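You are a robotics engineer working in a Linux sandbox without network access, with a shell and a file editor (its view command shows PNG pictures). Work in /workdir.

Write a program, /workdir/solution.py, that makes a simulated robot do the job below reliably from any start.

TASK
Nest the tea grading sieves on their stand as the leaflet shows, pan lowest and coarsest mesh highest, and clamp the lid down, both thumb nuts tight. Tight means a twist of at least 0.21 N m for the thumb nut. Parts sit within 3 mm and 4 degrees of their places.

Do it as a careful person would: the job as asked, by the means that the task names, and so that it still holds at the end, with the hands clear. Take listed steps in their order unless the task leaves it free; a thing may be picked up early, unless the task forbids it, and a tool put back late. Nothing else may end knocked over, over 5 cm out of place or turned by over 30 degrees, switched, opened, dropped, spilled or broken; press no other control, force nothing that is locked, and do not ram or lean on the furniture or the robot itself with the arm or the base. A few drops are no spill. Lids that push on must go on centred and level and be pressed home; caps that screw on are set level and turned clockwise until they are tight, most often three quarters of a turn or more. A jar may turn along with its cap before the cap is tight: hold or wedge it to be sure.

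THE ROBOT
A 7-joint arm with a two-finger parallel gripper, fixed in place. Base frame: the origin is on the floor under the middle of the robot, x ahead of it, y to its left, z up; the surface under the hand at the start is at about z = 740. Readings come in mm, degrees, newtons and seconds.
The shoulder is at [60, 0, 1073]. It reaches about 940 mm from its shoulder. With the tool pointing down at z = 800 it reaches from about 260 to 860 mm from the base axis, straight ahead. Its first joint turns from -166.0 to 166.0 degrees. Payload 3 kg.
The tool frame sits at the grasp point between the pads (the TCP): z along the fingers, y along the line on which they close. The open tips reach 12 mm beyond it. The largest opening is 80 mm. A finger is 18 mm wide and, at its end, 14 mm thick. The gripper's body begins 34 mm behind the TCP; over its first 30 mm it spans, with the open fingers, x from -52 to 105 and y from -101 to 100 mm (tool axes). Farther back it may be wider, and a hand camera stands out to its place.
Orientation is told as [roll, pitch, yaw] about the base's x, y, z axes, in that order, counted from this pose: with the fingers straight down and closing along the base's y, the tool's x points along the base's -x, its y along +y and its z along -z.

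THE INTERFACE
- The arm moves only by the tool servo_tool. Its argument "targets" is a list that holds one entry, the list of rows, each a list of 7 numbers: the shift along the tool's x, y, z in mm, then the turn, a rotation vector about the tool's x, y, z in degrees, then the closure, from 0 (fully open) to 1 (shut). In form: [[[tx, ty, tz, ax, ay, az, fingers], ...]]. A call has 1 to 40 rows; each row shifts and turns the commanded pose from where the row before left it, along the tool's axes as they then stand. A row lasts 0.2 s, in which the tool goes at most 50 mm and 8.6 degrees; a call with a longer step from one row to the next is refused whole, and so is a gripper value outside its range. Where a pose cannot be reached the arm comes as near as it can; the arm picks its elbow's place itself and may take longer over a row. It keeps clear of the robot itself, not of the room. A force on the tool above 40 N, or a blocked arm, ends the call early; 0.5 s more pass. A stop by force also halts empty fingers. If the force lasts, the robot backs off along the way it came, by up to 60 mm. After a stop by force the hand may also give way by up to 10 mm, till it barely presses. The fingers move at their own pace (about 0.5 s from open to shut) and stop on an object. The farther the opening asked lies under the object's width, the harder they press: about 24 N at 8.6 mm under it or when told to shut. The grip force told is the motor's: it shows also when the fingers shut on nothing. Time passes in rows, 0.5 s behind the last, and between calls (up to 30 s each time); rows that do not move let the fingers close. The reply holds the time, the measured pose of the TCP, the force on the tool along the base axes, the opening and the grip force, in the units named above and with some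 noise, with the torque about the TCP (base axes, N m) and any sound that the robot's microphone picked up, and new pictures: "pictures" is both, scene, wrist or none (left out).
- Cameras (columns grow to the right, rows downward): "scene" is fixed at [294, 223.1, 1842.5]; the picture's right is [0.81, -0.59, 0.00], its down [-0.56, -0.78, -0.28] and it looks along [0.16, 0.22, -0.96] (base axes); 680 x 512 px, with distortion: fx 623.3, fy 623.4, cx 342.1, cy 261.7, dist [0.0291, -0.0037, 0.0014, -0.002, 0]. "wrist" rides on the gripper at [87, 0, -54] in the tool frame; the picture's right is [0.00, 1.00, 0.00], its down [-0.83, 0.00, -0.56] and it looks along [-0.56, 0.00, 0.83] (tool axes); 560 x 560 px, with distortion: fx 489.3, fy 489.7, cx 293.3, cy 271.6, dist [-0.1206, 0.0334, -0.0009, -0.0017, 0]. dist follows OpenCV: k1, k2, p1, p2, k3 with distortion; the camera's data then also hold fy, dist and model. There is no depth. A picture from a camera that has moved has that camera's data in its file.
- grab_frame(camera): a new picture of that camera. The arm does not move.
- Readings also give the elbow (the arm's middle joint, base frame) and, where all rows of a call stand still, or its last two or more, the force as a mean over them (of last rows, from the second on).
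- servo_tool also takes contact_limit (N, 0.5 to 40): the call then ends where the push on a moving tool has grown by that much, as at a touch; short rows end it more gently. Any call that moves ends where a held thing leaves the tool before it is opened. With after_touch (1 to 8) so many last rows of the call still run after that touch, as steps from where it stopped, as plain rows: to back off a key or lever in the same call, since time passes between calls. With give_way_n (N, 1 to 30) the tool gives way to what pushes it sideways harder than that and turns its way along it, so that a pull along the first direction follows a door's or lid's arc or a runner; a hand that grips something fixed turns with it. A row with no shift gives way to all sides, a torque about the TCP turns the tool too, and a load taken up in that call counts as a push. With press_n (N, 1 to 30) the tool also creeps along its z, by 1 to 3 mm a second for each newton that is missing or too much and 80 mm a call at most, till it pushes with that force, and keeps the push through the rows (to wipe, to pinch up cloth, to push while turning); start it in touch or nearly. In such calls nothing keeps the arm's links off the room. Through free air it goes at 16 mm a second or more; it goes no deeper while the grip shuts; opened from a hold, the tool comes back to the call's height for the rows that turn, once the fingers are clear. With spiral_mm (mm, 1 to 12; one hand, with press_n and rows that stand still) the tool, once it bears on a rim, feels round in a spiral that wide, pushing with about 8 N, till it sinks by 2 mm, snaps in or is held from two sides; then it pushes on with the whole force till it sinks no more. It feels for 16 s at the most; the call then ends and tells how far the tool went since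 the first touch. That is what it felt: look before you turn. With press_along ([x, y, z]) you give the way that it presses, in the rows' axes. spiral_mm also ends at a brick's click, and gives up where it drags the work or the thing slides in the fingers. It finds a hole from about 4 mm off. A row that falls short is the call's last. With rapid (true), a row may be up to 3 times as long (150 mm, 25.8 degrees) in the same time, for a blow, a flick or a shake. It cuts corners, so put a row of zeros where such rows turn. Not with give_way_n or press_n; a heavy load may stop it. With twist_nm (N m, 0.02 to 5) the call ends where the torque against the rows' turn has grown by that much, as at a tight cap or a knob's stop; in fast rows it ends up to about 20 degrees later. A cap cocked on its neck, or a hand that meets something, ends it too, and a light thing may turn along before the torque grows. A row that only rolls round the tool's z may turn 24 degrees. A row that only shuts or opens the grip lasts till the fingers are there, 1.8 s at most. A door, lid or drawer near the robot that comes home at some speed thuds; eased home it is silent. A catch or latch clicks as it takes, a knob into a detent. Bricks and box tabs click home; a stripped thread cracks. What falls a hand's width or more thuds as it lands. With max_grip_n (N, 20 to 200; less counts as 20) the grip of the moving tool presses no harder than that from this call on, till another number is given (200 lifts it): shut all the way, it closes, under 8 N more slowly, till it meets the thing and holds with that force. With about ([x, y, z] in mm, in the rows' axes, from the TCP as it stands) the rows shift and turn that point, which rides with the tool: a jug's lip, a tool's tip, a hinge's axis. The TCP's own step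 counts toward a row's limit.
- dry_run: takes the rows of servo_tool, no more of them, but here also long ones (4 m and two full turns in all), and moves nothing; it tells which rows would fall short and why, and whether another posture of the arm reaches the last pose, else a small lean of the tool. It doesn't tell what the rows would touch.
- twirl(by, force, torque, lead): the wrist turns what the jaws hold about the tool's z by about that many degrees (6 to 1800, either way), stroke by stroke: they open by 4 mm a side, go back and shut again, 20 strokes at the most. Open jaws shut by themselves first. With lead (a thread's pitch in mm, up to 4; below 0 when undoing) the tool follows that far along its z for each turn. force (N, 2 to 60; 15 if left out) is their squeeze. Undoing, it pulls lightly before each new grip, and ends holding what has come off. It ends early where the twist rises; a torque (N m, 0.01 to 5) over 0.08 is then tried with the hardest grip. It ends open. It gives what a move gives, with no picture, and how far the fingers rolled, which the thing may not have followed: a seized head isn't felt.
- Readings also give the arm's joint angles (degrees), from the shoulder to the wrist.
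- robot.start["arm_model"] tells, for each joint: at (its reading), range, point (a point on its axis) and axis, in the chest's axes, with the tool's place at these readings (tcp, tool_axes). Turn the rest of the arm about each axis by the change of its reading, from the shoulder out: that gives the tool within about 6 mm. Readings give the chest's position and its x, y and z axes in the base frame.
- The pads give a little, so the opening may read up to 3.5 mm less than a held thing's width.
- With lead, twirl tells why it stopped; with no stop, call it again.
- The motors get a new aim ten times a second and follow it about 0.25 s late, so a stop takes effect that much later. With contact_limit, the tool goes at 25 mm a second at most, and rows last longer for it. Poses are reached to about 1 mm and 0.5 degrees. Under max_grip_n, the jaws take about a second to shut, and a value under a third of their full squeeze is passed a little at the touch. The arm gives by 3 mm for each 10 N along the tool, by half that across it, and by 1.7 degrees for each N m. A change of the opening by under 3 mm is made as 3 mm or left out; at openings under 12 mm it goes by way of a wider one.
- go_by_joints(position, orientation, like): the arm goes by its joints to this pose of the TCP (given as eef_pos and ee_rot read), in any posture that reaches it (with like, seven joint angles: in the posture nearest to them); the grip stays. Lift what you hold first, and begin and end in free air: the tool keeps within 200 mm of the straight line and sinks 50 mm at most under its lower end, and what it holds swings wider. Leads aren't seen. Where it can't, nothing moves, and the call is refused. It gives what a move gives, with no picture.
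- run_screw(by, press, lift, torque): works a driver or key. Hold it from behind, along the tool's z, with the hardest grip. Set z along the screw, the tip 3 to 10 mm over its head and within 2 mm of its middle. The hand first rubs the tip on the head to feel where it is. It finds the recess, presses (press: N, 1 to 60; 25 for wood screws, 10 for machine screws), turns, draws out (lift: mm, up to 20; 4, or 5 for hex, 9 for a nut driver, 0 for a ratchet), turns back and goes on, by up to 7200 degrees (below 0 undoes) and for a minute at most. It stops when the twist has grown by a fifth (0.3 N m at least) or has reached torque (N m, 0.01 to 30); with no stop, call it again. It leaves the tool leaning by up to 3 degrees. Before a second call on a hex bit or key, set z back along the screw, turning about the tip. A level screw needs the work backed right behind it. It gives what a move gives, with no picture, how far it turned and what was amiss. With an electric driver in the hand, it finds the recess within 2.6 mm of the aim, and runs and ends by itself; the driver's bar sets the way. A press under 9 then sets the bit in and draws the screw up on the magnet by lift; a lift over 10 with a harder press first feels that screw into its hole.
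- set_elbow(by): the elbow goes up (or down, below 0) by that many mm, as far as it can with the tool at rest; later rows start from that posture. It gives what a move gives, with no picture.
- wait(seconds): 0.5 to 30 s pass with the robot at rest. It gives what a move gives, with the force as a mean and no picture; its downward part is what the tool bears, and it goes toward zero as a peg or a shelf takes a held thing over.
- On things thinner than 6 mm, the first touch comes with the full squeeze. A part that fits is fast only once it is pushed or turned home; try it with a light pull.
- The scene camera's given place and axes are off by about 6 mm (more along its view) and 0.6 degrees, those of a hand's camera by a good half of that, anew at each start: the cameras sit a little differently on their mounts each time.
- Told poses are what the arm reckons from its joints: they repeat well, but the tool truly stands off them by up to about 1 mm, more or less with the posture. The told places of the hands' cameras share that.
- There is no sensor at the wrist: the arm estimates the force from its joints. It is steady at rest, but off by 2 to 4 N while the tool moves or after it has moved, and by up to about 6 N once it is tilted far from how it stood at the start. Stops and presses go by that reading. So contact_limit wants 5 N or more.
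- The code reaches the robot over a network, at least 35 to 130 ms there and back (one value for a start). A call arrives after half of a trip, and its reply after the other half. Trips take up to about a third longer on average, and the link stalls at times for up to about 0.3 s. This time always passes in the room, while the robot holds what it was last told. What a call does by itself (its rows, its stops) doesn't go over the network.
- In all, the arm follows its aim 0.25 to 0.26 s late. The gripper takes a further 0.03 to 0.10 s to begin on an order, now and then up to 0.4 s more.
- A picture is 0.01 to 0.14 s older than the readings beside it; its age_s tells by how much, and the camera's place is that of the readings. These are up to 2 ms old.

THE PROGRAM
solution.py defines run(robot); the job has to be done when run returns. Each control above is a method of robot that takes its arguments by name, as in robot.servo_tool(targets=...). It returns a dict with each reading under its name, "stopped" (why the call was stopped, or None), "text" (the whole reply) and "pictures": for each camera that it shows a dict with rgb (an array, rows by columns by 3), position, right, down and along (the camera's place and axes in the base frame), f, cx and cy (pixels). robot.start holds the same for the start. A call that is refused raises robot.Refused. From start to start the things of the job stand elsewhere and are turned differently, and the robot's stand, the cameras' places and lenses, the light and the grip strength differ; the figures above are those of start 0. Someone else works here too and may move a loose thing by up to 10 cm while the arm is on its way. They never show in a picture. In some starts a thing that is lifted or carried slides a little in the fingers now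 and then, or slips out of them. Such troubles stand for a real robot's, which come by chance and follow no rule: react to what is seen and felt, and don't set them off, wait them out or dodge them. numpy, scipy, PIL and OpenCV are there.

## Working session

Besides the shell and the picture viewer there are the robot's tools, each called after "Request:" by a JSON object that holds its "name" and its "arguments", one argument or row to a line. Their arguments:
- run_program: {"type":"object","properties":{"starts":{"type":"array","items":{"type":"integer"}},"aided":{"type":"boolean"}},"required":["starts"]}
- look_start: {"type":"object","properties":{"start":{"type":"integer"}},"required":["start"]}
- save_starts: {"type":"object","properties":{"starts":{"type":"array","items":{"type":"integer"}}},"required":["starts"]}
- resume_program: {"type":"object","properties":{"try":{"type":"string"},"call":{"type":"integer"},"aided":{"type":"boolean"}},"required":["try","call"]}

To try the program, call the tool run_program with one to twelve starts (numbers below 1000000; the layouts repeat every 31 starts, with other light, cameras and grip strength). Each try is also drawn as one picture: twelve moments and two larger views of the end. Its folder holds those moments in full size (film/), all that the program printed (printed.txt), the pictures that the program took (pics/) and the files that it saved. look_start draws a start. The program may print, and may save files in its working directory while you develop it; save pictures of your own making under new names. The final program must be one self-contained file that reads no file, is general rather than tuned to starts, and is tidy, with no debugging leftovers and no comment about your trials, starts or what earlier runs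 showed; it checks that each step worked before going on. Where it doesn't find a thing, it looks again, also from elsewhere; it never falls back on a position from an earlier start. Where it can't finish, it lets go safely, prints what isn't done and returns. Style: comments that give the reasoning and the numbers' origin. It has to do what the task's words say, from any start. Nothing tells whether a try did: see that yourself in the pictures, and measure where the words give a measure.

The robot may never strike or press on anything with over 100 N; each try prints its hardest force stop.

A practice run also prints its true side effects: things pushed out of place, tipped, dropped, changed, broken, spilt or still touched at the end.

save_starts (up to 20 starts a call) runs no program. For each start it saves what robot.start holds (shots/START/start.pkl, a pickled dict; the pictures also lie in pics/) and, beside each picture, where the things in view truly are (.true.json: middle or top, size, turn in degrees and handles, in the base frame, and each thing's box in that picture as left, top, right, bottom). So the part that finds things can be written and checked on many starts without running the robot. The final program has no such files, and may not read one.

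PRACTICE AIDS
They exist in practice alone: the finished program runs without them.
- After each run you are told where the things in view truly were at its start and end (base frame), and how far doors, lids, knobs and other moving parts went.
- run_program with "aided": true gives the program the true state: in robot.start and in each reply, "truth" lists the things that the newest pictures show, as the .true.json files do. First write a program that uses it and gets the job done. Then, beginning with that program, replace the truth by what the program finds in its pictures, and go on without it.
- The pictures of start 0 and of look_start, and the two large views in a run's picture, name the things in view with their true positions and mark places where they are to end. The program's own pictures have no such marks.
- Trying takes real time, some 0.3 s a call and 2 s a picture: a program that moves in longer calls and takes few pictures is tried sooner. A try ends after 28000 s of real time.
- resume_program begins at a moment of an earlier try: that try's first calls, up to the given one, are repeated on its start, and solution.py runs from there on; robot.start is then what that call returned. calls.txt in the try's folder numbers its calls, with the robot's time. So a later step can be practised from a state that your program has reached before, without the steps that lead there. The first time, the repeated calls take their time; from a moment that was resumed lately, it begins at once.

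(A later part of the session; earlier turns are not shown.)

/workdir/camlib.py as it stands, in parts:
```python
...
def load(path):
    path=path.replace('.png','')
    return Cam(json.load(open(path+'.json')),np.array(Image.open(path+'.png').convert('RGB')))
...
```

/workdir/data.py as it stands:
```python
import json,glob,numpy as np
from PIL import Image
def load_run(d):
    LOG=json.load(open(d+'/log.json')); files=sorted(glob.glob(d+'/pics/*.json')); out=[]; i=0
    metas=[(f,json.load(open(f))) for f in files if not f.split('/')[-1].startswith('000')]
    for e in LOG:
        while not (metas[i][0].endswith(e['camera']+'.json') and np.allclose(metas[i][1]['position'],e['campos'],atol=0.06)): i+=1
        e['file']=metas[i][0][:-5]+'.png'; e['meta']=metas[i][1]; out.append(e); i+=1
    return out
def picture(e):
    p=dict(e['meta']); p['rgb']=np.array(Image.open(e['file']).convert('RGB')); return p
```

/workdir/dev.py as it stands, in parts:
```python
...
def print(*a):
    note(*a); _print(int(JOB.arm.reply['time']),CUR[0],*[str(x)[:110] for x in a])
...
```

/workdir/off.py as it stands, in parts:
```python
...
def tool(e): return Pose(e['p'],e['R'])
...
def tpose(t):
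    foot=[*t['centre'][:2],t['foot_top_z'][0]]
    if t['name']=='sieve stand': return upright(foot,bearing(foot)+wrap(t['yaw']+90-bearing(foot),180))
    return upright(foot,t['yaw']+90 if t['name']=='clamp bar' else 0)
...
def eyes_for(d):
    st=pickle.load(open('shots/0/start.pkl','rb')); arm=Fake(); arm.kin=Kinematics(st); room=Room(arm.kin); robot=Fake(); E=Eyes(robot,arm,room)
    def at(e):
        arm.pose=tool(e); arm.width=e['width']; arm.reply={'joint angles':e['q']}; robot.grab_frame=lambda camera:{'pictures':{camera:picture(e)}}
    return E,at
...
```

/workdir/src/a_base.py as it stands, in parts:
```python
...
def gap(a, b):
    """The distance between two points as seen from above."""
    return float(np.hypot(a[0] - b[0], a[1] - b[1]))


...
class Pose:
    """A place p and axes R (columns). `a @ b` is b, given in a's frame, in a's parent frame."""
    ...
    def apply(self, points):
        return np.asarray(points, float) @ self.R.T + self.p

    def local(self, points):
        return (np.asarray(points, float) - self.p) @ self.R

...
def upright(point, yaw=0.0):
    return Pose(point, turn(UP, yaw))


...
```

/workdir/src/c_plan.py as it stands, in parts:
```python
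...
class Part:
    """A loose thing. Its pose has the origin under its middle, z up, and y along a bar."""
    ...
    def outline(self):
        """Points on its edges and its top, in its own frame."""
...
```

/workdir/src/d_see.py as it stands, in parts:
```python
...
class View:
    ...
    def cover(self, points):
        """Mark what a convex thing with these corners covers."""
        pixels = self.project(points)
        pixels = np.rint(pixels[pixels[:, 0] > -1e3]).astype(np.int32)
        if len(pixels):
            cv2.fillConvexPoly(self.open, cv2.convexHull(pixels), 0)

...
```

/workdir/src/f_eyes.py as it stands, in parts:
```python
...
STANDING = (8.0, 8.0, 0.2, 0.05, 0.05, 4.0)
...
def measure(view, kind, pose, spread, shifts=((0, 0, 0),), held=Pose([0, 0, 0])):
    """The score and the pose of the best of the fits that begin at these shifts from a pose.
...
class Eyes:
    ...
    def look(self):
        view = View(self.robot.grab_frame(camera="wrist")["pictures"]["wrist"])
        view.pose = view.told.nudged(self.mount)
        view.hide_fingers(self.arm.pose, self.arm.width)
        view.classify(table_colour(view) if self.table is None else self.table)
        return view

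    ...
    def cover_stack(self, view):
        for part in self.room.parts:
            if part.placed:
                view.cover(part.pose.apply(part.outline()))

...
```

Request:
{"name": "run_program", "arguments": {
  "starts": [47,48,49,50,51,52],
  "aided": true
}}

```text
start 47: the program ran to its end; ended at 816 s after 335 calls; force stops 0; side effects: none; picture: runs/014_start47/film.png
truly, at the start (base frame, mm): sieve stand middle [662.0, 383.0, 849.0], turned -47.0 degrees; brass pan middle [938.0, 147.0, 756.0], turned 76.0 degrees; blue sieve middle [513.0, 519.0, 756.0], turned -38.0 degrees; green sieve middle [770.0, 197.0, 756.0], turned -50.0 degrees; yellow sieve middle [503.0, 746.0, 756.0], turned -163.0 degrees; orange sieve middle [740.0, -59.0, 756.0], turned -62.0 degrees; red sieve middle [400.0, 317.0, 756.0], turned -99.0 degrees; sieve lid middle [325.0, 542.0, 753.0], turned 173.0 degrees; clamp bar middle [585.0, 303.0, 758.0], turned -45.0 degrees; thumb nut middle [795.0, 41.0, 748.0], turned 28.0 degrees; thumb nut middle [652.0, 131.0, 748.0], turned -162.0 degrees; bar rest middle [585.0, 303.0, 746.0], turned -45.0 degrees
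truly, at the end (base frame, mm): sieve stand middle [662.0, 383.0, 849.0], turned -48.0 degrees; brass pan middle [662.0, 383.0, 772.0], turned 98.0 degrees; blue sieve middle [663.0, 384.0, 796.0], turned -56.0 degrees; green sieve middle [663.0, 383.0, 820.0], turned -34.0 degrees; yellow sieve middle [663.0, 384.0, 844.0], turned 174.0 degrees; orange sieve middle [663.0, 385.0, 868.0], turned -24.0 degrees; red sieve middle [663.0, 384.0, 892.0], turned -113.0 degrees; sieve lid middle [664.0, 383.0, 913.0], turned 140.0 degrees; clamp bar middle [663.0, 384.0, 933.0], turned -47.0 degrees; thumb nut middle [608.0, 442.0, 946.0], turned 55.0 degrees; thumb nut middle [716.0, 324.0, 946.0], turned -160.0 degrees; bar rest middle [586.0, 303.0, 746.0], turned -45.0 degrees; leaflet middle [851.0, 618.0, 873.0], turned -36.0 degrees
375 nut spiral
416 nut spiral
816 nut The sieves are nested and both nuts are tight.

start 48: the program ran to its end; ended at 479 s after 287 calls; force stops 0; side effects: none; picture: runs/014_start48/film.png
truly, at the start (base frame, mm): sieve stand middle [530.0, 460.0, 849.0], turned -45.0 degrees; brass pan middle [697.0, 43.0, 756.0], turned -125.0 degrees; blue sieve middle [415.0, 648.0, 756.0], turned 32.0 degrees; green sieve middle [587.0, 230.0, 756.0], turned -130.0 degrees; yellow sieve middle [298.0, 796.0, 756.0], turned 92.0 degrees; orange sieve middle [725.0, 350.0, 756.0], turned -12.0 degrees; red sieve middle [206.0, 484.0, 756.0], turned 143.0 degrees; sieve lid middle [152.0, 685.0, 753.0], turned -94.0 degrees; clamp bar middle [427.0, 332.0, 758.0], turned -60.0 degrees; thumb nut middle [686.0, 473.0, 748.0], turned -168.0 degrees; thumb nut middle [583.0, 104.0, 748.0], turned 47.0 degrees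; bar rest middle [427.0, 332.0, 746.0], turned -60.0 degrees
truly, at the end (base frame, mm): sieve stand middle [530.0, 460.0, 849.0], turned -45.0 degrees; brass pan middle [531.0, 461.0, 772.0], turned -85.0 degrees; blue sieve middle [531.0, 461.0, 796.0], turned 13.0 degrees; green sieve middle [531.0, 461.0, 820.0], turned -111.0 degrees; yellow sieve middle [531.0, 461.0, 844.0], turned 62.0 degrees; orange sieve middle [532.0, 460.0, 868.0], turned -42.0 degrees; red sieve middle [531.0, 460.0, 892.0], turned 113.0 degrees; sieve lid middle [532.0, 460.0, 913.0], turned -134.0 degrees; clamp bar middle [531.0, 460.0, 933.0], turned -45.0 degrees; thumb nut middle [686.0, 473.0, 748.0], turned -168.0 degrees; thumb nut middle [587.0, 403.0, 954.0], turned 70.0 degrees; leaflet middle [783.0, 585.0, 873.0], turned -41.0 degrees; bar rest middle [426.0, 332.0, 746.0], turned -61.0 degrees
116 blue sieve Trouble: the blue sieve has moved
443 nut Trouble: there is no room to grip the nut
450 nut Trouble: there is no room to grip the nut
457 nut Trouble: there is no room to grip the nut
464 nut Trouble: there is no room to grip the nut
471 nut Trouble: there is no room to grip the nut
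478 nut Trouble: there is no room to grip the nut
478 nut Not done: put the left nut on, tighten the right nut, tighten the left nut, check the right nut

start 49: the program ran to its end; ended at 857 s after 350 calls; force stops 0; side effects: none; picture: runs/014_start49/film.png
truly, at the start (base frame, mm): sieve stand middle [607.0, 383.0, 849.0], turned -47.0 degrees; brass pan middle [894.0, 199.0, 756.0], turned -115.0 degrees; blue sieve middle [466.0, 506.0, 756.0], turned 125.0 degrees; green sieve middle [674.0, 144.0, 756.0], turned -138.0 degrees; yellow sieve middle [455.0, 716.0, 756.0], turned -39.0 degrees; orange sieve middle [777.0, 290.0, 756.0], turned -45.0 degrees; red sieve middle [335.0, 264.0, 756.0], turned 8.0 degrees; sieve lid middle [246.0, 567.0, 753.0], turned -150.0 degrees; clamp bar middle [448.0, 312.0, 758.0], turned -39.0 degrees; thumb nut middle [440.0, 110.0, 748.0], turned -42.0 degrees; thumb nut middle [776.0, 85.0, 748.0], turned -132.0 degrees
truly, at the end (base frame, mm): sieve stand middle [608.0, 383.0, 849.0], turned -47.0 degrees; brass pan middle [608.0, 384.0, 772.0], turned -93.0 degrees; blue sieve middle [607.0, 385.0, 796.0], turned 109.0 degrees; green sieve middle [608.0, 385.0, 820.0], turned -117.0 degrees; yellow sieve middle [608.0, 385.0, 844.0], turned -66.0 degrees; orange sieve middle [608.0, 385.0, 868.0], turned -33.0 degrees; red sieve middle [608.0, 384.0, 892.0], turned 1.0 degrees; sieve lid middle [608.0, 383.0, 913.0], turned 173.0 degrees; clamp bar middle [608.0, 384.0, 933.0], turned -47.0 degrees; thumb nut middle [662.0, 325.0, 946.0], turned -51.0 degrees; thumb nut middle [553.0, 442.0, 946.0], turned -109.0 degrees; leaflet middle [747.0, 599.0, 873.0], turned -47.0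 degrees
856 nut The sieves are nested and both nuts are tight.

start 50: the program ran to its end; ended at 894 s after 350 calls; force stops 0; side effects: none; picture: runs/014_start50/film.png
truly, at the start (base frame, mm): sieve stand middle [602.0, 144.0, 849.0], turned -86.0 degrees; brass pan middle [749.0, -212.0, 756.0], turned -95.0 degrees; blue sieve middle [635.0, 386.0, 756.0], turned -176.0 degrees; green sieve middle [337.0, 47.0, 756.0], turned 85.0 degrees; yellow sieve middle [646.0, 564.0, 756.0], turned 128.0 degrees; orange sieve middle [563.0, -87.0, 756.0], turned -65.0 degrees; red sieve middle [417.0, 329.0, 756.0], turned 95.0 degrees; sieve lid middle [439.0, 558.0, 753.0], turned 54.0 degrees; clamp bar middle [446.0, 107.0, 758.0], turned -102.0 degrees; thumb nut middle [348.0, -100.0, 748.0], turned 75.0 degrees; thumb nut middle [651.0, -267.0, 748.0], turned 26.0 degrees; bar rest middle [446.0, 107.0, 746.0], turned -102.0 degrees
truly, at the end (base frame, mm): sieve stand middle [602.0, 144.0, 849.0], turned -86.0 degrees; brass pan middle [603.0, 144.0, 772.0], turned -65.0 degrees; blue sieve middle [602.0, 145.0, 796.0], turned 157.0 degrees; green sieve middle [603.0, 145.0, 820.0], turned -60.0 degrees; yellow sieve middle [603.0, 145.0, 844.0], turned 92.0 degrees; orange sieve middle [603.0, 145.0, 868.0], turned -40.0 degrees; red sieve middle [604.0, 145.0, 892.0], turned 64.0 degrees; sieve lid middle [603.0, 145.0, 913.0], turned 13.0 degrees; clamp bar middle [603.0, 144.0, 933.0], turned -86.0 degrees; thumb nut middle [608.0, 64.0, 946.0], turned 89.0 degrees; thumb nut middle [596.0, 224.0, 946.0], turned 67.0 degrees; bar rest middle [446.0, 107.0, 746.0], turned -102.0 degrees; leaflet middle [889.0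, 122.0, 873.0], turned -84.0 degrees
412 nut spiral
471 nut spiral
474 nut Trouble: the arm fell short of a pose
894 nut The sieves are nested and both nuts are tight.

start 51: the program ran to its end; ended at 933 s after 384 calls; force stops 0; side effects: none; picture: runs/014_start51/film.png
truly, at the start (base frame, mm): sieve stand middle [576.0, 493.0, 849.0], turned -45.0 degrees; brass pan middle [874.0, 310.0, 756.0], turned 122.0 degrees; blue sieve middle [375.0, 618.0, 756.0], turned -15.0 degrees; green sieve middle [579.0, 256.0, 756.0], turned -40.0 degrees; yellow sieve middle [339.0, 816.0, 756.0], turned -143.0 degrees; orange sieve middle [719.0, 353.0, 756.0], turned -41.0 degrees; red sieve middle [267.0, 370.0, 756.0], turned 135.0 degrees; sieve lid middle [174.0, 662.0, 753.0], turned -89.0 degrees; clamp bar middle [427.0, 410.0, 758.0], turned -60.0 degrees; thumb nut middle [707.0, 139.0, 748.0], turned 172.0 degrees; thumb nut middle [520.0, 165.0, 748.0], turned 100.0 degrees; bar rest middle [427.0, 410.0, 746.0], turned -60.0 degrees
truly, at the end (base frame, mm): sieve stand middle [576.0, 493.0, 849.0], turned -45.0 degrees; brass pan middle [577.0, 494.0, 772.0], turned 148.0 degrees; blue sieve middle [578.0, 494.0, 796.0], turned -35.0 degrees; green sieve middle [577.0, 493.0, 820.0], turned -17.0 degrees; yellow sieve middle [578.0, 494.0, 844.0], turned -169.0 degrees; orange sieve middle [578.0, 494.0, 868.0], turned -25.0 degrees; red sieve middle [577.0, 493.0, 892.0], turned 120.0 degrees; sieve lid middle [577.0, 493.0, 913.0], turned -121.0 degrees; clamp bar middle [577.0, 494.0, 933.0], turned -45.0 degrees; thumb nut middle [520.0, 550.0, 946.0], turned -159.0 degrees; thumb nut middle [633.0, 436.0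, 946.0], turned 108.0 degrees; leaflet middle [694.0, 685.0, 873.0], turned -44.0 degrees; bar rest middle [427.0, 410.0, 746.0], turned -60.0 degrees
102 pan spiral
172 green sieve Trouble: stopped in row 4: the held thing left the tool; the commanded pose is now the measured one
453 nut spiral
478 nut Trouble: stopped in row 4: the held thing left the tool; the commanded pose is now the measured one
528 nut spiral
932 nut The sieves are nested and both nuts are tight.

start 52: the program ran to its end; ended at 879 s after 352 calls; force stops 0; side effects: none; picture: runs/014_start52/film.png
truly, at the start (base frame, mm): sieve stand middle [607.0, -56.0, 849.0], turned -86.0 degrees; brass pan middle [801.0, -347.0, 756.0], turned 88.0 degrees; blue sieve middle [663.0, 147.0, 756.0], turned 30.0 degrees; green sieve middle [463.0, -370.0, 756.0], turned -70.0 degrees; yellow sieve middle [741.0, 364.0, 756.0], turned 109.0 degrees; orange sieve middle [624.0, -270.0, 756.0], turned -56.0 degrees; red sieve middle [456.0, 176.0, 756.0], turned 121.0 degrees; sieve lid middle [444.0, 329.0, 753.0], turned 174.0 degrees; clamp bar middle [473.0, -28.0, 758.0], turned -86.0 degrees; thumb nut middle [343.0, -91.0, 748.0], turned 71.0 degrees; thumb nut middle [656.0, -399.0, 748.0], turned -136.0 degrees; bar rest middle [473.0, -28.0, 746.0], turned -86.0 degrees
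truly, at the end (base frame, mm): sieve stand middle [606.0, -57.0, 849.0], turned -86.0 degrees; brass pan middle [606.0, -57.0, 772.0], turned 106.0 degrees; blue sieve middle [607.0, -57.0, 796.0], turned 9.0 degrees; green sieve middle [608.0, -57.0, 820.0], turned -37.0 degrees; yellow sieve middle [607.0, -56.0, 844.0], turned 69.0 degrees; orange sieve middle [607.0, -56.0, 868.0], turned -37.0 degrees; red sieve middle [608.0, -57.0, 892.0], turned 90.0 degrees; sieve lid middle [607.0, -57.0, 913.0], turned 128.0 degrees; clamp bar middle [607.0, -56.0, 933.0], turned -86.0 degrees; thumb nut middle [612.0, -136.0, 946.0], turned 64.0 degrees; thumb nut middle [601.0, 23.0, 946.0], turned -124.0 degrees; bar rest middle [473.0, -28.0, 746.0], turned -86.0 degrees; leaflet middle [892.0, -4.0, 873.0], turned -97.0 degrees
191 yellow sieve Trouble: the yellow sieve has moved
879 nut The sieves are nested and both nuts are tight.
```

```bash
cd /workdir && grep -v "  pic " runs/014_start51/detail.txt | cut -c1-210 | grep -v observe | head -150
```

```text
   21.4   stand [578.2 494.5 740. ] 44.8 mount [-2.8  1.6 -7.2  0.1  0.2  0.2] shift [-2.8 -6.5  0. ] leaflet [128.  60.   0.]
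   21.4   stock ['bar [427. 413.]', 'lid [176. 664.]', 'pan [879. 313.]', 'sieve [723. 358.]', 'sieve [340. 821.]', 'sieve [378. 622.]', 'sieve [585. 260.]', 'sieve [268. 376.]', 'nut [520. 167.]', 'nut [706. 1
   30.8 found bar [429.  412.3 753. ]
   42.0   locate bar True 0.87 [427.9 411.5 753. ] tilt 0.0 in stand [-165.1   47.1   13. ] ERR [ 0.9  1.5 -0. ] truetilt 0
   48.6   feel -24.0 False z 766.3
   51.3   in_hand bar 0.81 change [ 0.4  0.1 -0.7] 0.3deg w 27.2 ERR [ 0.3  1.8 -0.5] truetilt 0
   51.3 picked bar lean 0 roll -72
   58.3   feel -28.0 True z 753.1
   59.5 released at [394.8 224.7 753.2]
   68.6 found pan [876.8 311.8 739.9]
   77.8   locate pan True 0.86 [875.8 311.7 740.1] tilt 0.0 in stand [  82.3 -339.4    0.1] ERR [1.8 1.7 0.1] truetilt 0
   79.8   locate pan True 0.92 [875.2 311.4 740.5] tilt 0.0 in stand [  81.7 -339.2    0.5] ERR [1.2 1.4 0.5] truetilt 0
   83.8   feel -24.0 False z 766.7
   86.4   in_hand pan 0.80 change [-0.5  0.6 -2. ] 0.7deg w 3.2 ERR [0.8 0.7 0.7] truetilt 15
   86.4 picked pan lean 16 roll -90
   93.5   in_hand pan 0.74 change [-0.1 -0.5 -0. ] 0.1deg w 3.2 ERR [0.5 0.4 0.9] truetilt 0
   96.7   feel -27.0 True z 788.5
  102.5   STOP time: 102.5 | eef_pos: [541.5, 455.8, 783.1] | ee_rot: [-1.9, -0.7, 136.3] | wrist_force: [1.4, 2.4, -1.2] | mean force: [-0.31, 0.5, 5.19] | moment: [-0.44, 0.26, -0.12] | width: 3.2 | finger_fo
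  103.8 released at [541.5 455.8 783.1]
  105.6   locate pan True 0.76 [576.9 493.2 756.7] tilt 0.3 in stand [-1.9 -0.  16.7] ERR [0.8 1.2 0.7] truetilt 0
  113.4 found blue sieve [376.7 620.7 740. ]
  122.4   locate blue sieve True 0.93 [375.9 619.4 740.2] tilt 0.0 in stand [-55.5 231.2   0.2] ERR [0.9 1.4 0.2] truetilt 0
  124.4   locate blue sieve True 0.94 [375.8 619.3 740.4] tilt 0.0 in stand [-55.7 231.1   0.4] ERR [0.8 1.3 0.4] truetilt 0
  128.5   feel -24.0 False z 764.2
  131.1   in_hand blue sieve 0.89 change [-0.6  0.   0.1] 0.3deg w 3.2 ERR [0.3 0.4 0.4] truetilt 1
  131.1 picked blue sieve lean 0 roll -90
  136.2   in_hand blue sieve 0.87 change [-0.4 -0.2 -0. ] 0.1deg w 3.2 ERR [0.7 0.1 1.1] truetilt 0
  141.6   feel -28.0 True z 804.3
  142.8 released at [542.1 460.4 804.2]
  144.7   locate blue sieve True 0.88 [579.1 495.8 780.5] tilt 0.4 in stand [ 1.5  0.2 40.5] ERR [1.  0.7 0.5] truetilt 0
  152.3 found green sieve [581.2 257.7 740. ]
  161.6   locate green sieve True 0.90 [580.5 257.  740.1] tilt 0.0 in stand [-165.8 -170.1    0.1] ERR [1.5 1.  0.1] truetilt 0
  163.6   locate green sieve True 0.95 [580.2 256.9 740.5] tilt 0.0 in stand [-166.  -170.     0.5] ERR [1.2 0.9 0.5] truetilt 0
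  170.1   feel -24.0 False z 764.3
  172.7   STOP time: 172.7 | eef_pos: [534.7, 234.5, 808.4] | ee_rot: [0.1, 0.0, 116.3] | wrist_force: [-1.0, -0.2, -2.4] | moment: [-0.12, 0.0, -0.14] | width: 0.0 | finger_force: 28.8 | joint angles: [26.3, 2
  172.7 Trouble: stopped in row 4: the held thing left the tool; the commanded pose is now the measured one
  174.9 released at [534.7 234.5 808.4]
  181.3   follow True 0.75 [578.2 494.5 740. ] 44.8
  184.6 found green sieve [577.3 256.2 740. ]
  193.9   locate green sieve True 0.92 [576.8 256.  740.2] tilt 0.0 in stand [-169.1 -168.3    0.2] ERR [0.8 1.  0.2] truetilt 0
  195.9   locate green sieve True 0.94 [576.4 255.6 740.7] tilt 0.1 in stand [-169.7 -168.3    0.7] ERR [0.4 0.6 0.7] truetilt 0
  199.9   feel -24.0 False z 765.0
  202.6   in_hand green sieve 0.89 change [-0.6  0.3  0.1] 0.4deg w 2.8 ERR [0.1 0.5 0.9] truetilt 1
  202.6 picked green sieve lean 0 roll -90
  207.1   in_hand green sieve 0.89 change [ 0.2 -0.5 -0.3] 0.1deg w 2.6 ERR [0.3 0.1 1.2] truetilt 0
  213.2   feel -28.0 True z 828.9
  214.4 released at [544.  457.8 828.9]
  216.3   locate green sieve True 0.85 [579.3 495.  804.6] tilt 0.4 in stand [ 1.1 -0.4 64.6] ERR [1.2 0.9 0.6] truetilt 0
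  223.4 found yellow sieve [340.5 818.5 740.1]
  228.6   locate yellow sieve True 0.92 [341.1 818.8 740.4] tilt 0.0 in stand [ 60.2 397.2   0.4] ERR [2.1 2.8 0.4] truetilt 0
  230.6   locate yellow sieve True 0.96 [340.8 818.2 740.5] tilt 0.0 in stand [ 59.6 396.9   0.5] ERR [1.8 2.2 0.5] truetilt 0
  237.2   feel -24.0 False z 767.0
  239.8   in_hand yellow sieve 0.88 change [ 0.8  1.4 -0.8] 0.5deg w 3.6 ERR [1.7 1.8 1.8] truetilt 16
  239.8 picked yellow sieve lean 16 roll 90
  247.1   in_hand yellow sieve 0.88 change [-0.9 -0.4 -0.5] 0.4deg w 3.6 ERR [1.6 1.6 1. ] truetilt 1
  253.6   feel -28.0 True z 855.8
  254.8 released at [542.7 457.2 855.8]
  256.6   locate yellow sieve True 0.93 [578.8 494.3 828.3] tilt 0.3 in stand [ 0.3 -0.6 88.3] ERR [1.8 1.2 0.3] truetilt 0
  260.2 found orange sieve [721.6 355.1 740. ]
  269.2   locate orange sieve True 0.89 [720.7 354.6 740.3] tilt 0.0 in stand [   2.5 -199.7    0.3] ERR [1.7 1.6 0.3] truetilt 0
  271.2   locate orange sieve True 0.94 [720.2 354.2 740.6] tilt 0.0 in stand [   1.9 -199.6    0.6] ERR [1.2 1.2 0.6] truetilt 0
  275.2   feel -24.0 False z 764.6
  277.9   in_hand orange sieve 0.89 change [-0.7  0.6 -0.3] 0.5deg w 3.6 ERR [0.4 0.4 1. ] truetilt 1
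  277.9 picked orange sieve lean 0 roll -90
  284.2   in_hand orange sieve 0.89 change [ 0.1 -0.8  0.4] 0.2deg w 3.6 ERR [0.7 0.5 1.1] truetilt 1
  290.5   feel -28.0 True z 876.7
  291.7 released at [542.  460.9 876.7]
  293.5   locate orange sieve True 0.91 [579.3 495.8 852.7] tilt 0.4 in stand [  1.7   0.1 112.7] ERR [1.2 0.7 0.7] truetilt 0
  300.4 found red sieve [267.7 371.9 740.1]
  309.6   locate red sieve True 0.93 [267.5 371.  740.3] tilt 0.0 in stand [-307.5  131.3    0.3] ERR [0.5 1.  0.3] truetilt 0
  311.6   locate red sieve True 0.95 [267.3 370.6 740.3] tilt 0.0 in stand [-307.9  131.2    0.3] ERR [0.3 0.6 0.3] truetilt 0
  315.9   feel -24.0 False z 764.0
  318.5   in_hand red sieve 0.89 change [-0.2 -0.3  0.1] 0.5deg w 3.6 ERR [0.8 0.3 0.1] truetilt 1
  318.5 picked red sieve lean 0 roll -90
  324.6   in_hand red sieve 0.89 change [-0.  -0.1 -0.1] 0.2deg w 3.6 ERR [1.  0.7 0.8] truetilt 1
  328.5   feel -28.0 True z 900.4
  329.7 released at [543.1 459.2 900.4]
  331.6   locate red sieve True 0.90 [578.9 495.5 876.5] tilt 0.4 in stand [  1.2   0.2 136.5] ERR [0.8 0.4 0.5] truetilt 0
  338.1 found lid [175.3 664.4 739.9]
  346.1   locate lid True 0.83 [175.5 663.5 739.9] tilt 0.0 in stand [-166.6  403.7   -0.1] ERR [1.5 1.5 0.4] truetilt 0
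  348.1   locate lid True 0.87 [175.  663.5 739.9] tilt 0.0 in stand [-167.   404.    -0.1] ERR [1.  1.5 0.4] truetilt 0
  352.2   feel -24.0 False z 764.9
  355.3   in_hand lid 0.77 change [-0.3  0.6 -0.1] 0.4deg w 40.8 ERR [-0.3  1.   0.1] truetilt 0
  355.3 picked lid lean 0 roll -45
  363.8   in_hand lid 0.82 change [-0.3  0.4 -0.3] 0.1deg w 40.8 ERR [ 0.9  0.9 -0.3] truetilt 0
  370.1   feel -28.0 True z 925.9
  371.3 released at [577.9 493.6 925.9]
  373.1   locate lid True 0.86 [578.5 494.2 900.4] tilt 0.3 in stand [ -0.1  -0.5 160.4] ERR [1.4 1.1 0.9] truetilt 0
  378.5 found bar [396.5 225.6 740. ]
  387.9   locate bar True 0.94 [395.8 224.8 739.9] tilt 0.0 in stand [-319.5  -62.9   -0.1] ERR [ 0.8  1.8 -0.1] truetilt 0
  389.9   locate bar True 0.93 [395.5 224.8 739.8] tilt 0.0 in stand [-319.8  -62.6   -0.2] ERR [ 0.5  1.8 -0.2] truetilt 0
  394.8   feel -24.0 False z 753.4
  397.4   in_hand bar 0.85 change [ 0.1 -0.2 -0.4] 0.5deg w 27.0 ERR [ 0.9  1.5 -0.9] truetilt 0
  397.4 picked bar lean 0 roll -92
  403.7   in_hand bar 0.71 change [ 0.1 -0.2 -0.1] 0.2deg w 27.0 ERR [ 0.5  0.8 -0.8] truetilt 1
  409.9   feel -51.0 True z 941.5
  411.2 released at [606.7 465.  941.5]
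  413.1   locate bar True 0.82 [578.2 494.9 927.2] tilt 0.9 in stand [  0.2   0.2 187.2] ERR [ 1.2  0.8 -0.8] truetilt 0
  418.6 found nut [522.  166.9 740. ]
  426.9   locate nut True 0.87 [521.5 165.8 740. ] tilt 0.0 in stand [-271.8 -193.3   -0. ] ERR [1.5 0.8 0.5] truetilt 0
  428.9   locate nut True 0.88 [521.2 166.4 740. ] tilt 0.0 in stand [-271.7 -192.6   -0. ] ERR [1.2 1.4 0.5] truetilt 0
  433.0   feel -24.0 False z 756.0
  435.6   in_hand nut 0.84 change [-1.  -0.4 -0. ] 0.7deg w 30.8 ERR [0.7 1.2 0. ] truetilt 0
  435.6 picked nut lean 0 roll -45
  442.4   in_hand nut 0.72 change [ 0.4 -0.5  0.4] 0.3deg w 30.8 ERR [0.4 1.1 0.3] truetilt 1
  448.1   feel -33.5 True z 973.9
  453.5   STOP time: 453.5 | eef_pos: [633.4, 436.8, 960.7] | ee_rot: [-0.2, -1.0, 84.5] | wrist_force: [1.4, 3.9, -0.7] | mean force: [-1.47, 0.27, 6.55] | moment: [-0.23, 0.41, -0.26] | width: 29.2 | finger_f
  454.7 released at [633.5 436.8 960.7]
  456.1   locate nut True 0.82 [634.  437.2 945.6] tilt 1.5 in stand [ -0.9 -80.  205.6] ERR [0.8 1.3 0.1] truetilt 0
  461.5 found nut [708.9 140.1 740. ]
  469.6   locate nut True 0.87 [708.2 139.7 740. ] tilt 0.0 in stand [-157.8 -343.3   -0. ] ERR [1.2 0.7 0.5] truetilt 0
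  471.6   locate nut True 0.89 [707.8 139.8 740. ] tilt 0.0 in stand [-158. -343.   -0.] ERR [0.8 0.8 0.5] truetilt 0
  475.7   feel -24.0 False z 756.0
  478.2   STOP time: 478.2 | eef_pos: [707.5, 139.9, 799.8] | ee_rot: [0.1, -0.1, 57.4] | wrist_force: [0.4, 1.9, -1.2] | moment: [-0.44, 0.24, -0.04] | width: 0.0 | finger_force: 29.8 | joint angles: [11.3, 41
  478.2 Trouble: stopped in row 4: the held thing left the tool; the commanded pose is now the measured one
  480.6 released at [707.8 139.9 799.3]
  486.9   follow True 0.69 [578.2 494.5 740. ] 44.8
  490.9 found nut [707.7 140.4 740. ]
  498.9   locate nut True 0.86 [707.1 140.3 740. ] tilt 0.0 in stand [-158.2 -342.2   -0. ] ERR [1.1 1.3 0.5] truetilt 0
  500.9   locate nut True 0.89 [706.9 140.5 740. ] tilt 0.0 in stand [-158.2 -341.9   -0. ] ERR [0.9 1.5 0.5] truetilt 0
  505.1   feel -24.0 False z 756.1
  507.8   in_hand nut 0.83 change [-1.1 -0.3  0.5] 0.6deg w 29.2 ERR [0.7 1.3 0.5] truetilt 0
  507.8 picked nut lean 0 roll -45
  516.6   in_hand nut 0.83 change [ 0.2 -0.8 -3.6] 0.2deg w 29.2 ERR [0.  0.4 0.9] truetilt 1
  522.3   feel -33.5 True z 978.7
  528.3   STOP time: 528.3 | eef_pos: [520.3, 551.7, 965.0] | ee_rot: [-0.1, -0.2, 97.0] | wrist_force: [1.1, -0.4, 1.4] | mean force: [-1.02, 0.26, 6.81] | moment: [0.1, 0.26, -0.13] | width: 29.2 | finger_for
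  529.5 released at [520.3 551.7 965. ]
  530.9   locate nut True 0.88 [520.9 550.9 945.2] tilt 0.9 in stand [ -0.9  80.4 205.2] ERR [ 0.8  1.1 -0.3] truetilt 0
  538.5   feel -30.0 False z 961.8
  539.6   locate nut True 0.83 [633.4 437.3 945.8] tilt 0.9 in stand [ -1.2 -79.5 205.8] ERR [0.3 1.4 0.3] truetilt 0
  594.9   twirl 720 False [633.5 436.  959. ] tilt 0.7 [720.0, 6, [-0.17, 0.24, 0.01], [0.43, 0.78, -0.38], None]
  596.1   locate nut True 0.79 [633.3 437.3 943. ] tilt 0.6 in stand [ -1.2 -79.4 203. ] ERR [0.3 1.4 0.5] truetilt 0
  649.4   twirl 720 False [633.4 436.1 956.8] tilt 0.8 [720.0, 6, [-0.04, -0.06, -0.17], [-1.69, 0.83, -0.99], None]
  650.4   locate nut True 0.71 [633.4 437.3 940.3] tilt 0.5 in stand [ -1.2 -79.5 200.3] ERR [ 0.4  1.3 -0.2] truetilt 0
  712.5   twirl 720 True [633.4 436.4 954. ] tilt 0.4 [692.0, 7, [-0.02, 0.24, 0.16], [0.89, 1.16, -1.42], 'the twist at the wrist rose to the torque asked for']
  714.1   locate nut True 0.71 [633.3 437.6 937.8] tilt 0.3 in stand [ -1.1 -79.2 197.8] ERR [0.2 1.6 0.3] truetilt 0
  723.1   feel -30.0 False z 961.2
  724.1   locate nut True 0.87 [520.5 550.9 945.6] tilt 0.7 in stand [ -1.2  80.7 205.6] ERR [0.4 1.  0.1] truetilt 0
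  777.5   twirl 720 False [520.7 549.6 958.7] tilt 0.5 [720.0, 6, [0.03, 0.04, -0.35], [-0.38, -0.41, 0.54], None]
  778.7   locate nut True 0.84 [520.5 550.9 942.8] tilt 0.8 in stand [ -1.3  80.6 202.8] ERR [0.4 0.9 0.3] truetilt 0
  831.9   twirl 720 False [520.7 549.8 956.9] tilt 0.9 [720.0, 6, [0.03, 0.09, -0.11], [-0.38, 0.43, 0.68], None]
  832.9   locate nut True 0.71 [520.4 550.9 940.3] tilt 0.6 in stand [ -1.2  80.7 200.3] ERR [ 0.4  1.  -0.2] truetilt 0
  888.5   twirl 720 False [520.6 550.1 954.1] tilt 0.9 [720.0, 6, [-0.28, 0.18, 0.1], [-0.51, 0.79, -0.37], None]
  889.7   locate nut True 0.73 [520.5 551.  937.7] tilt 0.4 in stand [ -1.2  80.8 197.7] ERR [0.4 1.1 0.2] truetilt 0
  904.1   twirl 720 True [520.8 551.6 953.9] tilt 0.1 [2.0, 2, [-0.19, 0.0, -0.02], [0.27, 1.88, -2.39], 'the twist at the wrist rose to the torque asked for']
  905.4   locate nut True 0.67 [520.7 551.1 937.9] tilt 0.3 in stand [ -0.9  80.7 197.9] ERR [0.7 1.2 0.4] truetilt 0
  914.2   feel -30.0 False z 953.9
  915.2   locate nut True 0.73 [633.5 437.6 937.7] tilt 0.3 in stand [ -0.9 -79.4 197.7] ERR [0.5 1.6 0.2] truetilt 0
  929.5   twirl 720 True [633.8 438.3 954. ] tilt 0.4 [2.0, 2, [-0.04, -0.02, 0.05], [-1.34, 0.33, -0.19], 'the twist at the wrist rose to the torque asked for']
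  930.5   locate nut True 0.75 [633.1 437.7 937.9] tilt 0.3 in stand [ -1.1 -79.1 197.9] ERR [0.1 1.7 0.4] truetilt 0
```

View /workdir/runs/014_start51/film.png

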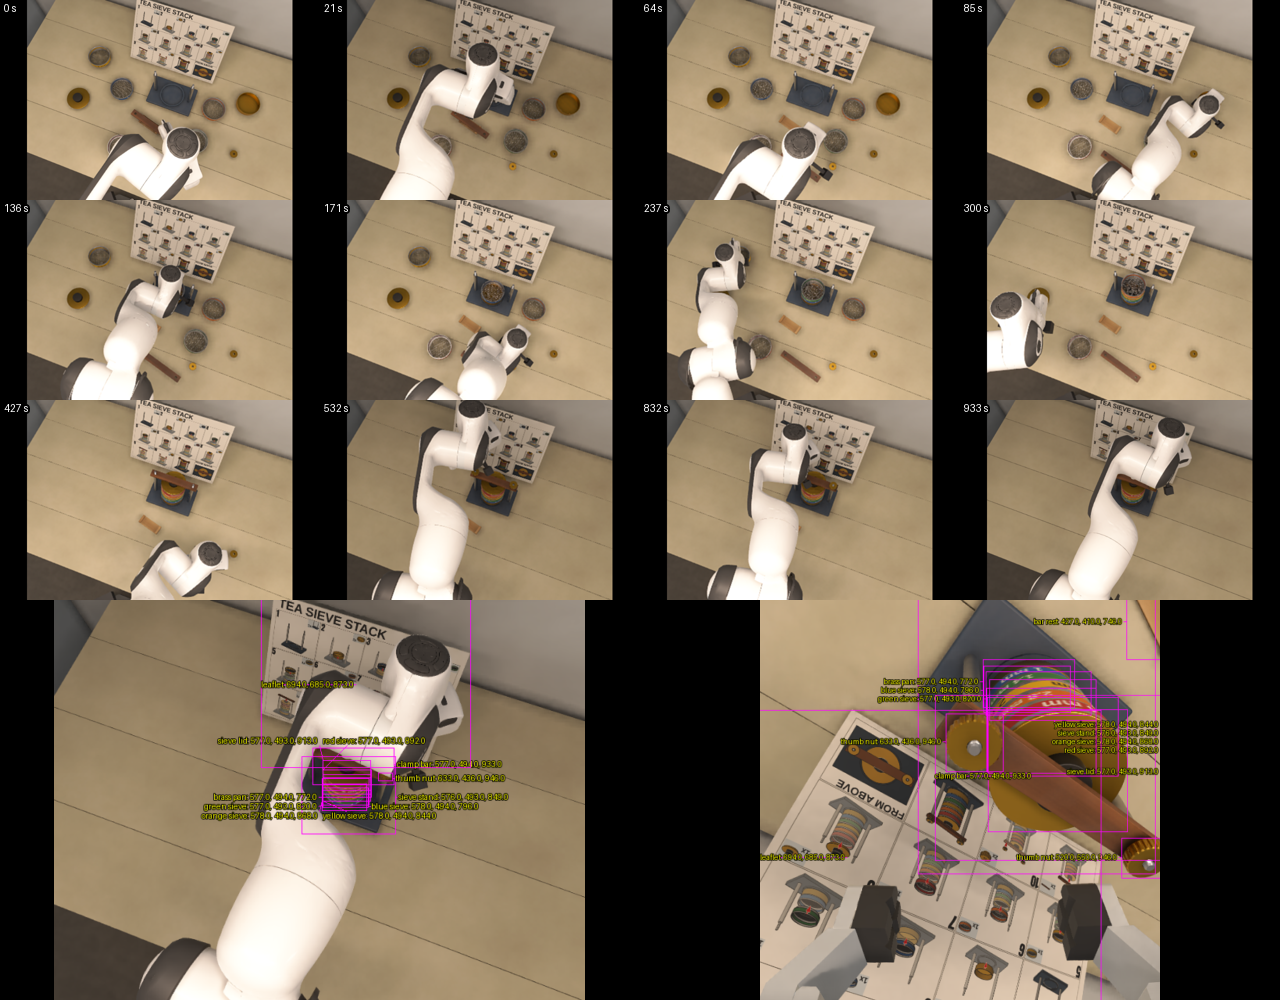

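```bash
cd /workdir && cat >> off.py <<'E'
def restore(d,e):
    """Eyes and room as they were at a logged picture."""
    E,at=eyes_for(d); at(e); E.mount=np.array(e['mount']); E.table=None if e['table'] is None else np.array(e['table'])
    if e['stand']: E.room.stand=upright(e['stand'][:3],e['stand'][3])
    for n,placed,p,R in e['parts']:
        q=Part(n.split()[-1],Pose(p,R)); q.name=n; q.placed=placed; E.room.parts.append(q)
    return E
E
cat > t_stand.py <<'E'
from off import *
import re
for d in sys.argv[1:]:
    L=load_run(d); S=upright(L[-1]['stand'][:3],L[-1]['stand'][3]); T=tpose([t for t in L[0]['truth']+L[1]['truth'] if t['name']=='sieve stand'][0])
    nuts=[S.local(p)[:2] for n,pl,p,R in L[-1]['parts'] if n=='nut' and pl]
    print(d,'truth',S.local(T.p)[:2],'nuts',nuts)
    for e in L:
        if e['tag'].endswith('assemble') or e['tag'].endswith('insert/in_hand') and e['part'] in('nut','bar','pan'):
            E=restore(d,e); v=E.look(); E.cover_stack(v)
            p=[p for p in E.room.parts if p.name==e['part'] and not p.placed]
            if e['held']: k=Part(e['part'].split()[-1],tool(e)@Pose(*e['held']))
            else: k=min(p,key=lambda p:gap(p.pose.p,e['p']))
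            v.cover(k.pose.apply(k.outline()*[1.03,1.03,1]))
            out=f"  {e['part']:13s} {e['tag'][-8:]} roll {e['q'][6]:5.0f}"
            for spread in (STANDING,(8,8,3,.05,.05,4),(3,3,.2,.05,.05,.1)):
                q,pose=measure(v,'stand',S,spread); out+=f' | {q:.2f} {S.local(pose.p).round(1)} {pose.yaw-S.yaw:.1f}'
            print(out)
E
python t_stand.py runs/014_start{47,49,50,51,52}
```

```text
runs/014_start47 truth [-0.63  0.58] nuts [array([-0.61, 79.83]), array([ -0.82, -80.1 ])]
runs/014_start49 truth [-0.56  1.24] nuts [array([ 0.02, 80.04]), array([ -0.47, -80.15])]
runs/014_start50 truth [-0.72  0.5 ] nuts [array([-0.24, 80.18]), array([  0.1 , -79.99])]
runs/014_start51 truth [-2.64  0.46] nuts [array([-0.91, 80.68]), array([ -0.94, -79.38])]
runs/014_start52 truth [1.05 0.96] nuts [array([-0.06, 79.93]), array([ -0.01, -79.75])]
```

```bash
cd /workdir && grep -v "  pic " runs/014_start50/detail.txt | cut -c1-600 | awk '$1>455 && $1<500'; grep -h -E "feel -(33|32|28|27|51|50)" runs/014_start{47,49,50,52}/detail.txt | awk '{printf "%s ", $NF} END {print ""}'
```

```text
  471.4   STOP time: 471.4 | eef_pos: [596.7, 223.9, 960.8] | ee_rot: [-0.1, -0.6, 65.3] | wrist_force: [10.3, -11.5, 7.6] | mean force: [0.38, -0.39, 7.6] | moment: [0.11, -0.14, -0.18] | width: 30.4 | finger_force: 34.7 | joint angles: [3.8, 13.7, 19.5, 119.0, -5.7, 47.7, -38.8] | elbow: [208.0, 36.9, 1362.1] | joints allow a turn about the tool's z of: [160.0, -200.0] | the tool went since the first touch: [-0.4, -0.4, -0.4] | chest position: [0.3, -0.5, 1073.0] | chest axes: [[1.0, 0.0, -0.0002], [0.0, 1.0, 0.0004], [0.0002, -0.0004, 1.0]]
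  473.4 released at [596.8 223.9 960.9]
  474.7 Trouble: the arm fell short of a pose
  477.4   follow True 0.67 [602.7 143.5 740. ] 3.9
  480.4   locate nut True 0.72 [597.3 224.7 946.4] tilt 1.8 in stand [  0.1  81.3 206.4] ERR [0.3 0.4 0.9] truetilt 0
  480.4 found nut [597.3 224.7 946.4]
  489.4   feel -30.0 False z 960.4
  490.4   locate nut True 0.82 [608.2  63.7 945.7] tilt 0.5 in stand [ -0.  -80.  205.7] ERR [ 0.2 -0.3  0.2] truetilt 0
753.2 783.3 804.4 828.1 855.3 876.1 900.0 924.1 941.0 974.6 974.4 753.0 782.7 804.6 828.5 851.9 878.9 900.2 924.4 940.7 961.2 961.2 753.4 780.2 804.6 829.0 852.7 876.0 899.9 924.3 941.7 973.9 974.1 753.6 779.7 804.5 828.7 851.8 876.3 900.7 924.6 941.0 961.1 960.6 
```

```bash
cd /workdir && sed -i "s/e\['file'\]=metas/e['tag']=e['tag'].replace('\/look_down','').removesuffix('\/look'); e['file']=metas/" data.py && python t_stand.py runs/014_start{47,49,50,51,52}; grep -n -E " 4(6[5-9]|7[0-7])\.[0-9]" runs/014_start50/calls.txt | cut -c1-400; python - <<'E'
import json
L=json.load(open('/workdir/runs/014_start50/log.json'))
for e in L:
    if 455<e['time']<481: print(e['time'],e['tag'],e['p'],e['q'])
E
```

```text
runs/014_start47 truth [-0.63  0.58] nuts [array([-0.61, 79.83]), array([ -0.82, -80.1 ])]
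  pan           assemble roll    81 | 0.68 [ 0.2 -0.3 -0.1] -0.1 | 0.68 [ 0.2 -0.3 -0.2] -0.1 | 0.69 [ 0.2 -0.2 -0. ] -0.0
  blue sieve    assemble roll   -91 | 0.65 [-0.1 -0.1 -0.1] -0.0 | 0.65 [-0.1 -0.  -0.2] -0.0 | 0.65 [-0.1 -0.1 -0. ] 0.0
  green sieve   assemble roll   -88 | 0.63 [-0.   0.2  0. ] 0.0 | 0.62 [-0.   0.2  0.2] 0.0 | 0.62 [-0.   0.2  0. ] 0.0
  yellow sieve  assemble roll    83 | 0.70 [ 0.2 -0.3 -0.1] -0.0 | 0.70 [ 0.2 -0.4 -0.5] -0.1 | 0.70 [ 0.2 -0.3 -0. ] -0.0
  orange sieve  assemble roll   -86 | 0.64 [ 0.  -0.2 -0. ] 0.1 | 0.64 [ 0.  -0.2 -0.3] 0.1 | 0.64 [-0.  -0.2 -0. ] 0.0
  red sieve     assemble roll   -89 | 0.63 [-0.5  0.3  0. ] 0.0 | 0.63 [-0.5  0.3  0.1] 0.0 | 0.63 [-0.4  0.3  0. ] 0.0
  lid           assemble roll   -47 | 0.66 [-0.1  0.3 -0.1] -0.1 | 0.66 [-0.1  0.3 -0.2] -0.0 | 0.66 [-0.2  0.3 -0.1] -0.0
  bar           assemble roll    83 | 0.64 [-0.  -0.2 -0. ] -0.0 | 0.65 [-0.1 -0.6 -0.7] -0.1 | 0.64 [-0.  -0.2 -0. ] -0.0
  nut           assemble roll   -42 | 0.75 [-0.3  0.3 -0. ] -0.0 | 0.74 [-0.2  0.3 -0.6] 0.0 | 0.75 [-0.3  0.3 -0. ] -0.0
  nut           assemble roll   -42 | 0.59 [ 0.2 -0.1 -0. ] 0.1 | 0.58 [ 0.2  0.1 -1.2] 0.0 | 0.58 [-0.  -0.2 -0. ] 0.0
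runs/014_start49 truth [-0.56  1.24] nuts [array([ 0.02, 80.04]), array([ -0.47, -80.15])]
  pan           assemble roll   -89 | 0.70 [0.2 0.1 0. ] -0.0 | 0.67 [ 0.2  0.7 -0.4] -0.0 | 0.70 [0.2 0.1 0. ] -0.0
  blue sieve    assemble roll   -90 | 0.69 [-0.1  0.4  0. ] -0.0 | 0.69 [-0.1  0.4  0.1] -0.0 | 0.69 [-0.   0.4  0. ] -0.0
  green sieve   assemble roll   -88 | 0.67 [ 0. -0. -0.] -0.0 | 0.67 [ 0.   0.  -0.2] -0.0 | 0.67 [ 0. -0. -0.] -0.0
  yellow sieve  assemble roll   -91 | 0.70 [-0.1  0.  -0. ] -0.0 | 0.71 [-0.1  0.1 -0.6] -0.0 | 0.70 [-0.1  0.  -0. ] -0.0
  orange sieve  assemble roll   -88 | 0.70 [-0.1 -0.1 -0. ] 0.0 | 0.70 [-0.1  0.2 -0.4] -0.0 | 0.70 [-0.1 -0.1 -0.1] 0.0
  red sieve     assemble roll   -92 | 0.67 [ 0.2 -0.  -0.1] 0.0 | 0.67 [ 0.1  0.3 -0.7] -0.0 | 0.67 [ 0.2  0.  -0.1] 0.0
  lid           assemble roll   -48 | 0.68 [ 0.  -0.  -0.1] -0.0 | 0.68 [ 0.  -0.1 -0.2] -0.0 | 0.68 [ 0.  -0.  -0.1] -0.0
  bar           assemble roll    81 | 0.66 [-0.   0.2 -0.1] -0.0 | 0.68 [-0.2 -0.6 -1.1] 0.0 | 0.66 [-0.   0.2 -0.1] -0.0
  nut           assemble roll   -44 | 0.82 [ 0.  -0.1 -0. ] -0.0 | 0.82 [ 0.1  0.  -0.7] 0.0 | 0.82 [ 0.  -0.1 -0. ] -0.0
  nut           assemble roll   -39 | 0.56 [ 0.3 -0.4 -0. ] 0.1 | 0.56 [ 0.3 -0.3 -0.4] 0.1 | 0.56 [ 0.2 -0.4 -0. ] 0.0
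runs/014_start50 truth [-0.72  0.5 ] nuts [array([-0.24, 80.18]), array([  0.1 , -79.99])]
  pan           assemble roll   -85 | 0.66 [-0.   0.4  0.1] 0.0 | 0.61 [-0.   1.2 -0.4] -0.1 | 0.66 [-0.   0.4  0.1] 0.0
  blue sieve    assemble roll   -83 | 0.66 [0.  0.3 0. ] 0.0 | 0.66 [0.  0.3 0.1] 0.0 | 0.66 [0.  0.3 0. ] 0.0
  green sieve   assemble roll    79 | 0.62 [ 0.3 -0.6 -0. ] -0.1 | 0.62 [ 0.3 -0.7 -0.2] -0.1 | 0.62 [ 0.2 -0.6 -0. ] -0.0
  yellow sieve  assemble roll   -82 | 0.65 [-0.3  0.2 -0. ] -0.1 | 0.65 [-0.3  0.2 -0.4] -0.0 | 0.65 [-0.3  0.2 -0.1] -0.0
  orange sieve  assemble roll   -90 | 0.66 [-0.3  0.1 -0. ] -0.1 | 0.64 [-0.2  0.2 -0.7] -0.1 | 0.65 [-0.2  0.2 -0. ] -0.0
  red sieve     assemble roll   -86 | 0.64 [-0.2  0.2 -0. ] -0.1 | 0.64 [-0.1  0.2 -0.1] -0.1 | 0.64 [-0.1  0.2 -0. ] -0.0
  lid           assemble roll   -46 | 0.69 [-0.1  0.3  0. ] -0.1 | 0.69 [-0.1  0.3  0.1] -0.1 | 0.69 [-0.1  0.3  0. ] -0.0
  bar           assemble roll   -83 | 0.64 [-0.7  0.3 -0. ] -0.0 | 0.64 [-0.8  0.7 -0.6] 0.0 | 0.64 [-0.7  0.3 -0. ] -0.0
  nut           assemble roll   -42 | 0.81 [ 0.   0.3 -0. ] -0.0 | 0.81 [ 0.1  0.4 -0.4] 0.0 | 0.81 [ 0.   0.3 -0. ] -0.0
runs/014_start51 truth [-2.64  0.46] nuts [array([-0.91, 80.68]), array([ -0.94, -79.38])]
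  pan           assemble roll   -90 | 0.75 [-0.5  0.7  0. ] -0.1 | 0.76 [-0.5  0.7  0. ] -0.1 | 0.75 [-0.5  0.7  0. ] -0.0
  blue sieve    assemble roll   -90 | 0.70 [-0.4  0.4 -0. ] -0.0 | 0.71 [-0.4  0.6 -0.2] -0.1 | 0.70 [-0.3  0.4  0. ] -0.0
  green sieve   assemble roll   -89 | 0.68 [-0.3  0.3 -0.1] 0.1 | 0.69 [-0.2  0.5 -0.8] -0.0 | 0.67 [-0.2  0.3 -0.1] -0.0
  yellow sieve  assemble roll    85 | 0.71 [ 0.1 -0.4 -0.1] -0.0 | 0.71 [ 0.2 -0.5 -0.9] -0.1 | 0.70 [ 0.1 -0.4 -0.1] -0.0
  orange sieve  assemble roll   -87 | 0.65 [-0.2  0.6 -0. ] 0.3 | 0.68 [-0.2  0.9 -1.2] 0.2 | 0.59 [-0.   0.4 -0. ] 0.0
  red sieve     assemble roll   -93 | 0.69 [-0.3  0.5 -0. ] 0.2 | 0.69 [-0.3  0.6 -0.5] 0.2 | 0.69 [-0.3  0.4 -0. ] 0.1
  lid           assemble roll   -48 | 0.70 [-0.5  0.3  0. ] -0.0 | 0.70 [-0.5  0.2  0.4] -0.0 | 0.70 [-0.4  0.3  0. ] -0.0
  bar           assemble roll   -93 | 0.66 [-0.3  0.5 -0. ] 0.3 | 0.67 [-0.3  0.9 -0.4] 0.3 | 0.64 [ 0.   0.4 -0. ] 0.0
  nut           assemble roll   -45 | 0.83 [-0.1  0.2 -0. ] -0.0 | 0.83 [-0.1  0.3 -1.1] -0.0 | 0.83 [-0.2  0.2 -0. ] -0.0
  nut           assemble roll   -42 | 0.62 [ 0.3 -0.2 -0. ] 0.1 | 0.62 [ 0.2 -0.1 -0.5] 0.1 | 0.62 [ 0.1 -0.2 -0. ] 0.0
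runs/014_start52 truth [1.05 0.96] nuts [array([-0.06, 79.93]), array([ -0.01, -79.75])]
  pan           assemble roll   -90 | 0.68 [0.5 0.1 0. ] 0.0 | 0.68 [0.5 0.2 0. ] -0.0 | 0.68 [0.5 0.1 0. ] -0.0
  blue sieve    assemble roll   -90 | 0.68 [0.1 0.4 0. ] -0.0 | 0.66 [ 0.2  0.6 -0.1] 0.0 | 0.68 [0.1 0.4 0. ] -0.0
  green sieve   assemble roll   -88 | 0.65 [-0.1  0.5  0. ] 0.0 | 0.66 [-0.1  0.2  0.4] 0.0 | 0.65 [-0.1  0.5  0. ] 0.0
  yellow sieve  assemble roll   -87 | 0.66 [0.5 0.1 0. ] 0.1 | 0.65 [ 0.5  0.1 -0. ] 0.1 | 0.65 [0.4 0.1 0. ] 0.0
  orange sieve  assemble roll   -91 | 0.64 [ 0.1  0.1 -0. ] 0.1 | 0.63 [ 0.1  0.5 -0.8] 0.0 | 0.65 [ 0.   0.1 -0. ] 0.0
  red sieve     assemble roll   -88 | 0.65 [ 0.2  0.3 -0. ] 0.0 | 0.65 [ 0.2  0.7 -0.5] 0.0 | 0.65 [ 0.2  0.3 -0. ] 0.0
  lid           assemble roll   -46 | 0.65 [-0.2  0.   0. ] 0.0 | 0.65 [-0.2  0.   0. ] 0.0 | 0.65 [-0.2  0.   0. ] 0.0
  bar           assemble roll    84 | 0.59 [ 0.1 -0.5 -0. ] -0.0 | 0.60 [-0.  -1.5 -0.9] 0.1 | 0.59 [ 0.1 -0.5 -0. ] -0.0
  nut           assemble roll   -45 | 0.67 [ 0.2  0.2 -0. ] 0.1 | 0.67 [ 0.2  0.2 -0.3] 0.1 | 0.67 [ 0.2  0.2 -0. ] 0.0
  nut           assemble roll   -43 | 0.55 [ 0.1  0.1 -0. ] 0.0 | 0.56 [ 0.1  0.2 -0.4] -0.0 | 0.56 [ 0.   0.1 -0. ] 0.0
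275:275 471.4 s servo_tool
276:276 473.4 s servo_tool
277:277 474.7 s servo_tool
278:278 475.7 s servo_tool
279:279 477.4 s go_by_joints
280:280 477.4 s grab_frame
477.4 look_at/look [546.8, 128.8, 1070.4] [13.7, -7.4, 1.0, 127.4, 0.4, 59.9, -0.3]
480.4 fit_nut/assemble/g/find/confirm/look_at/look [585.3, 251.2, 1069.9] [18.2, 6.1, 7.6, 111.0, -1.0, 63.1, 93.8]
```

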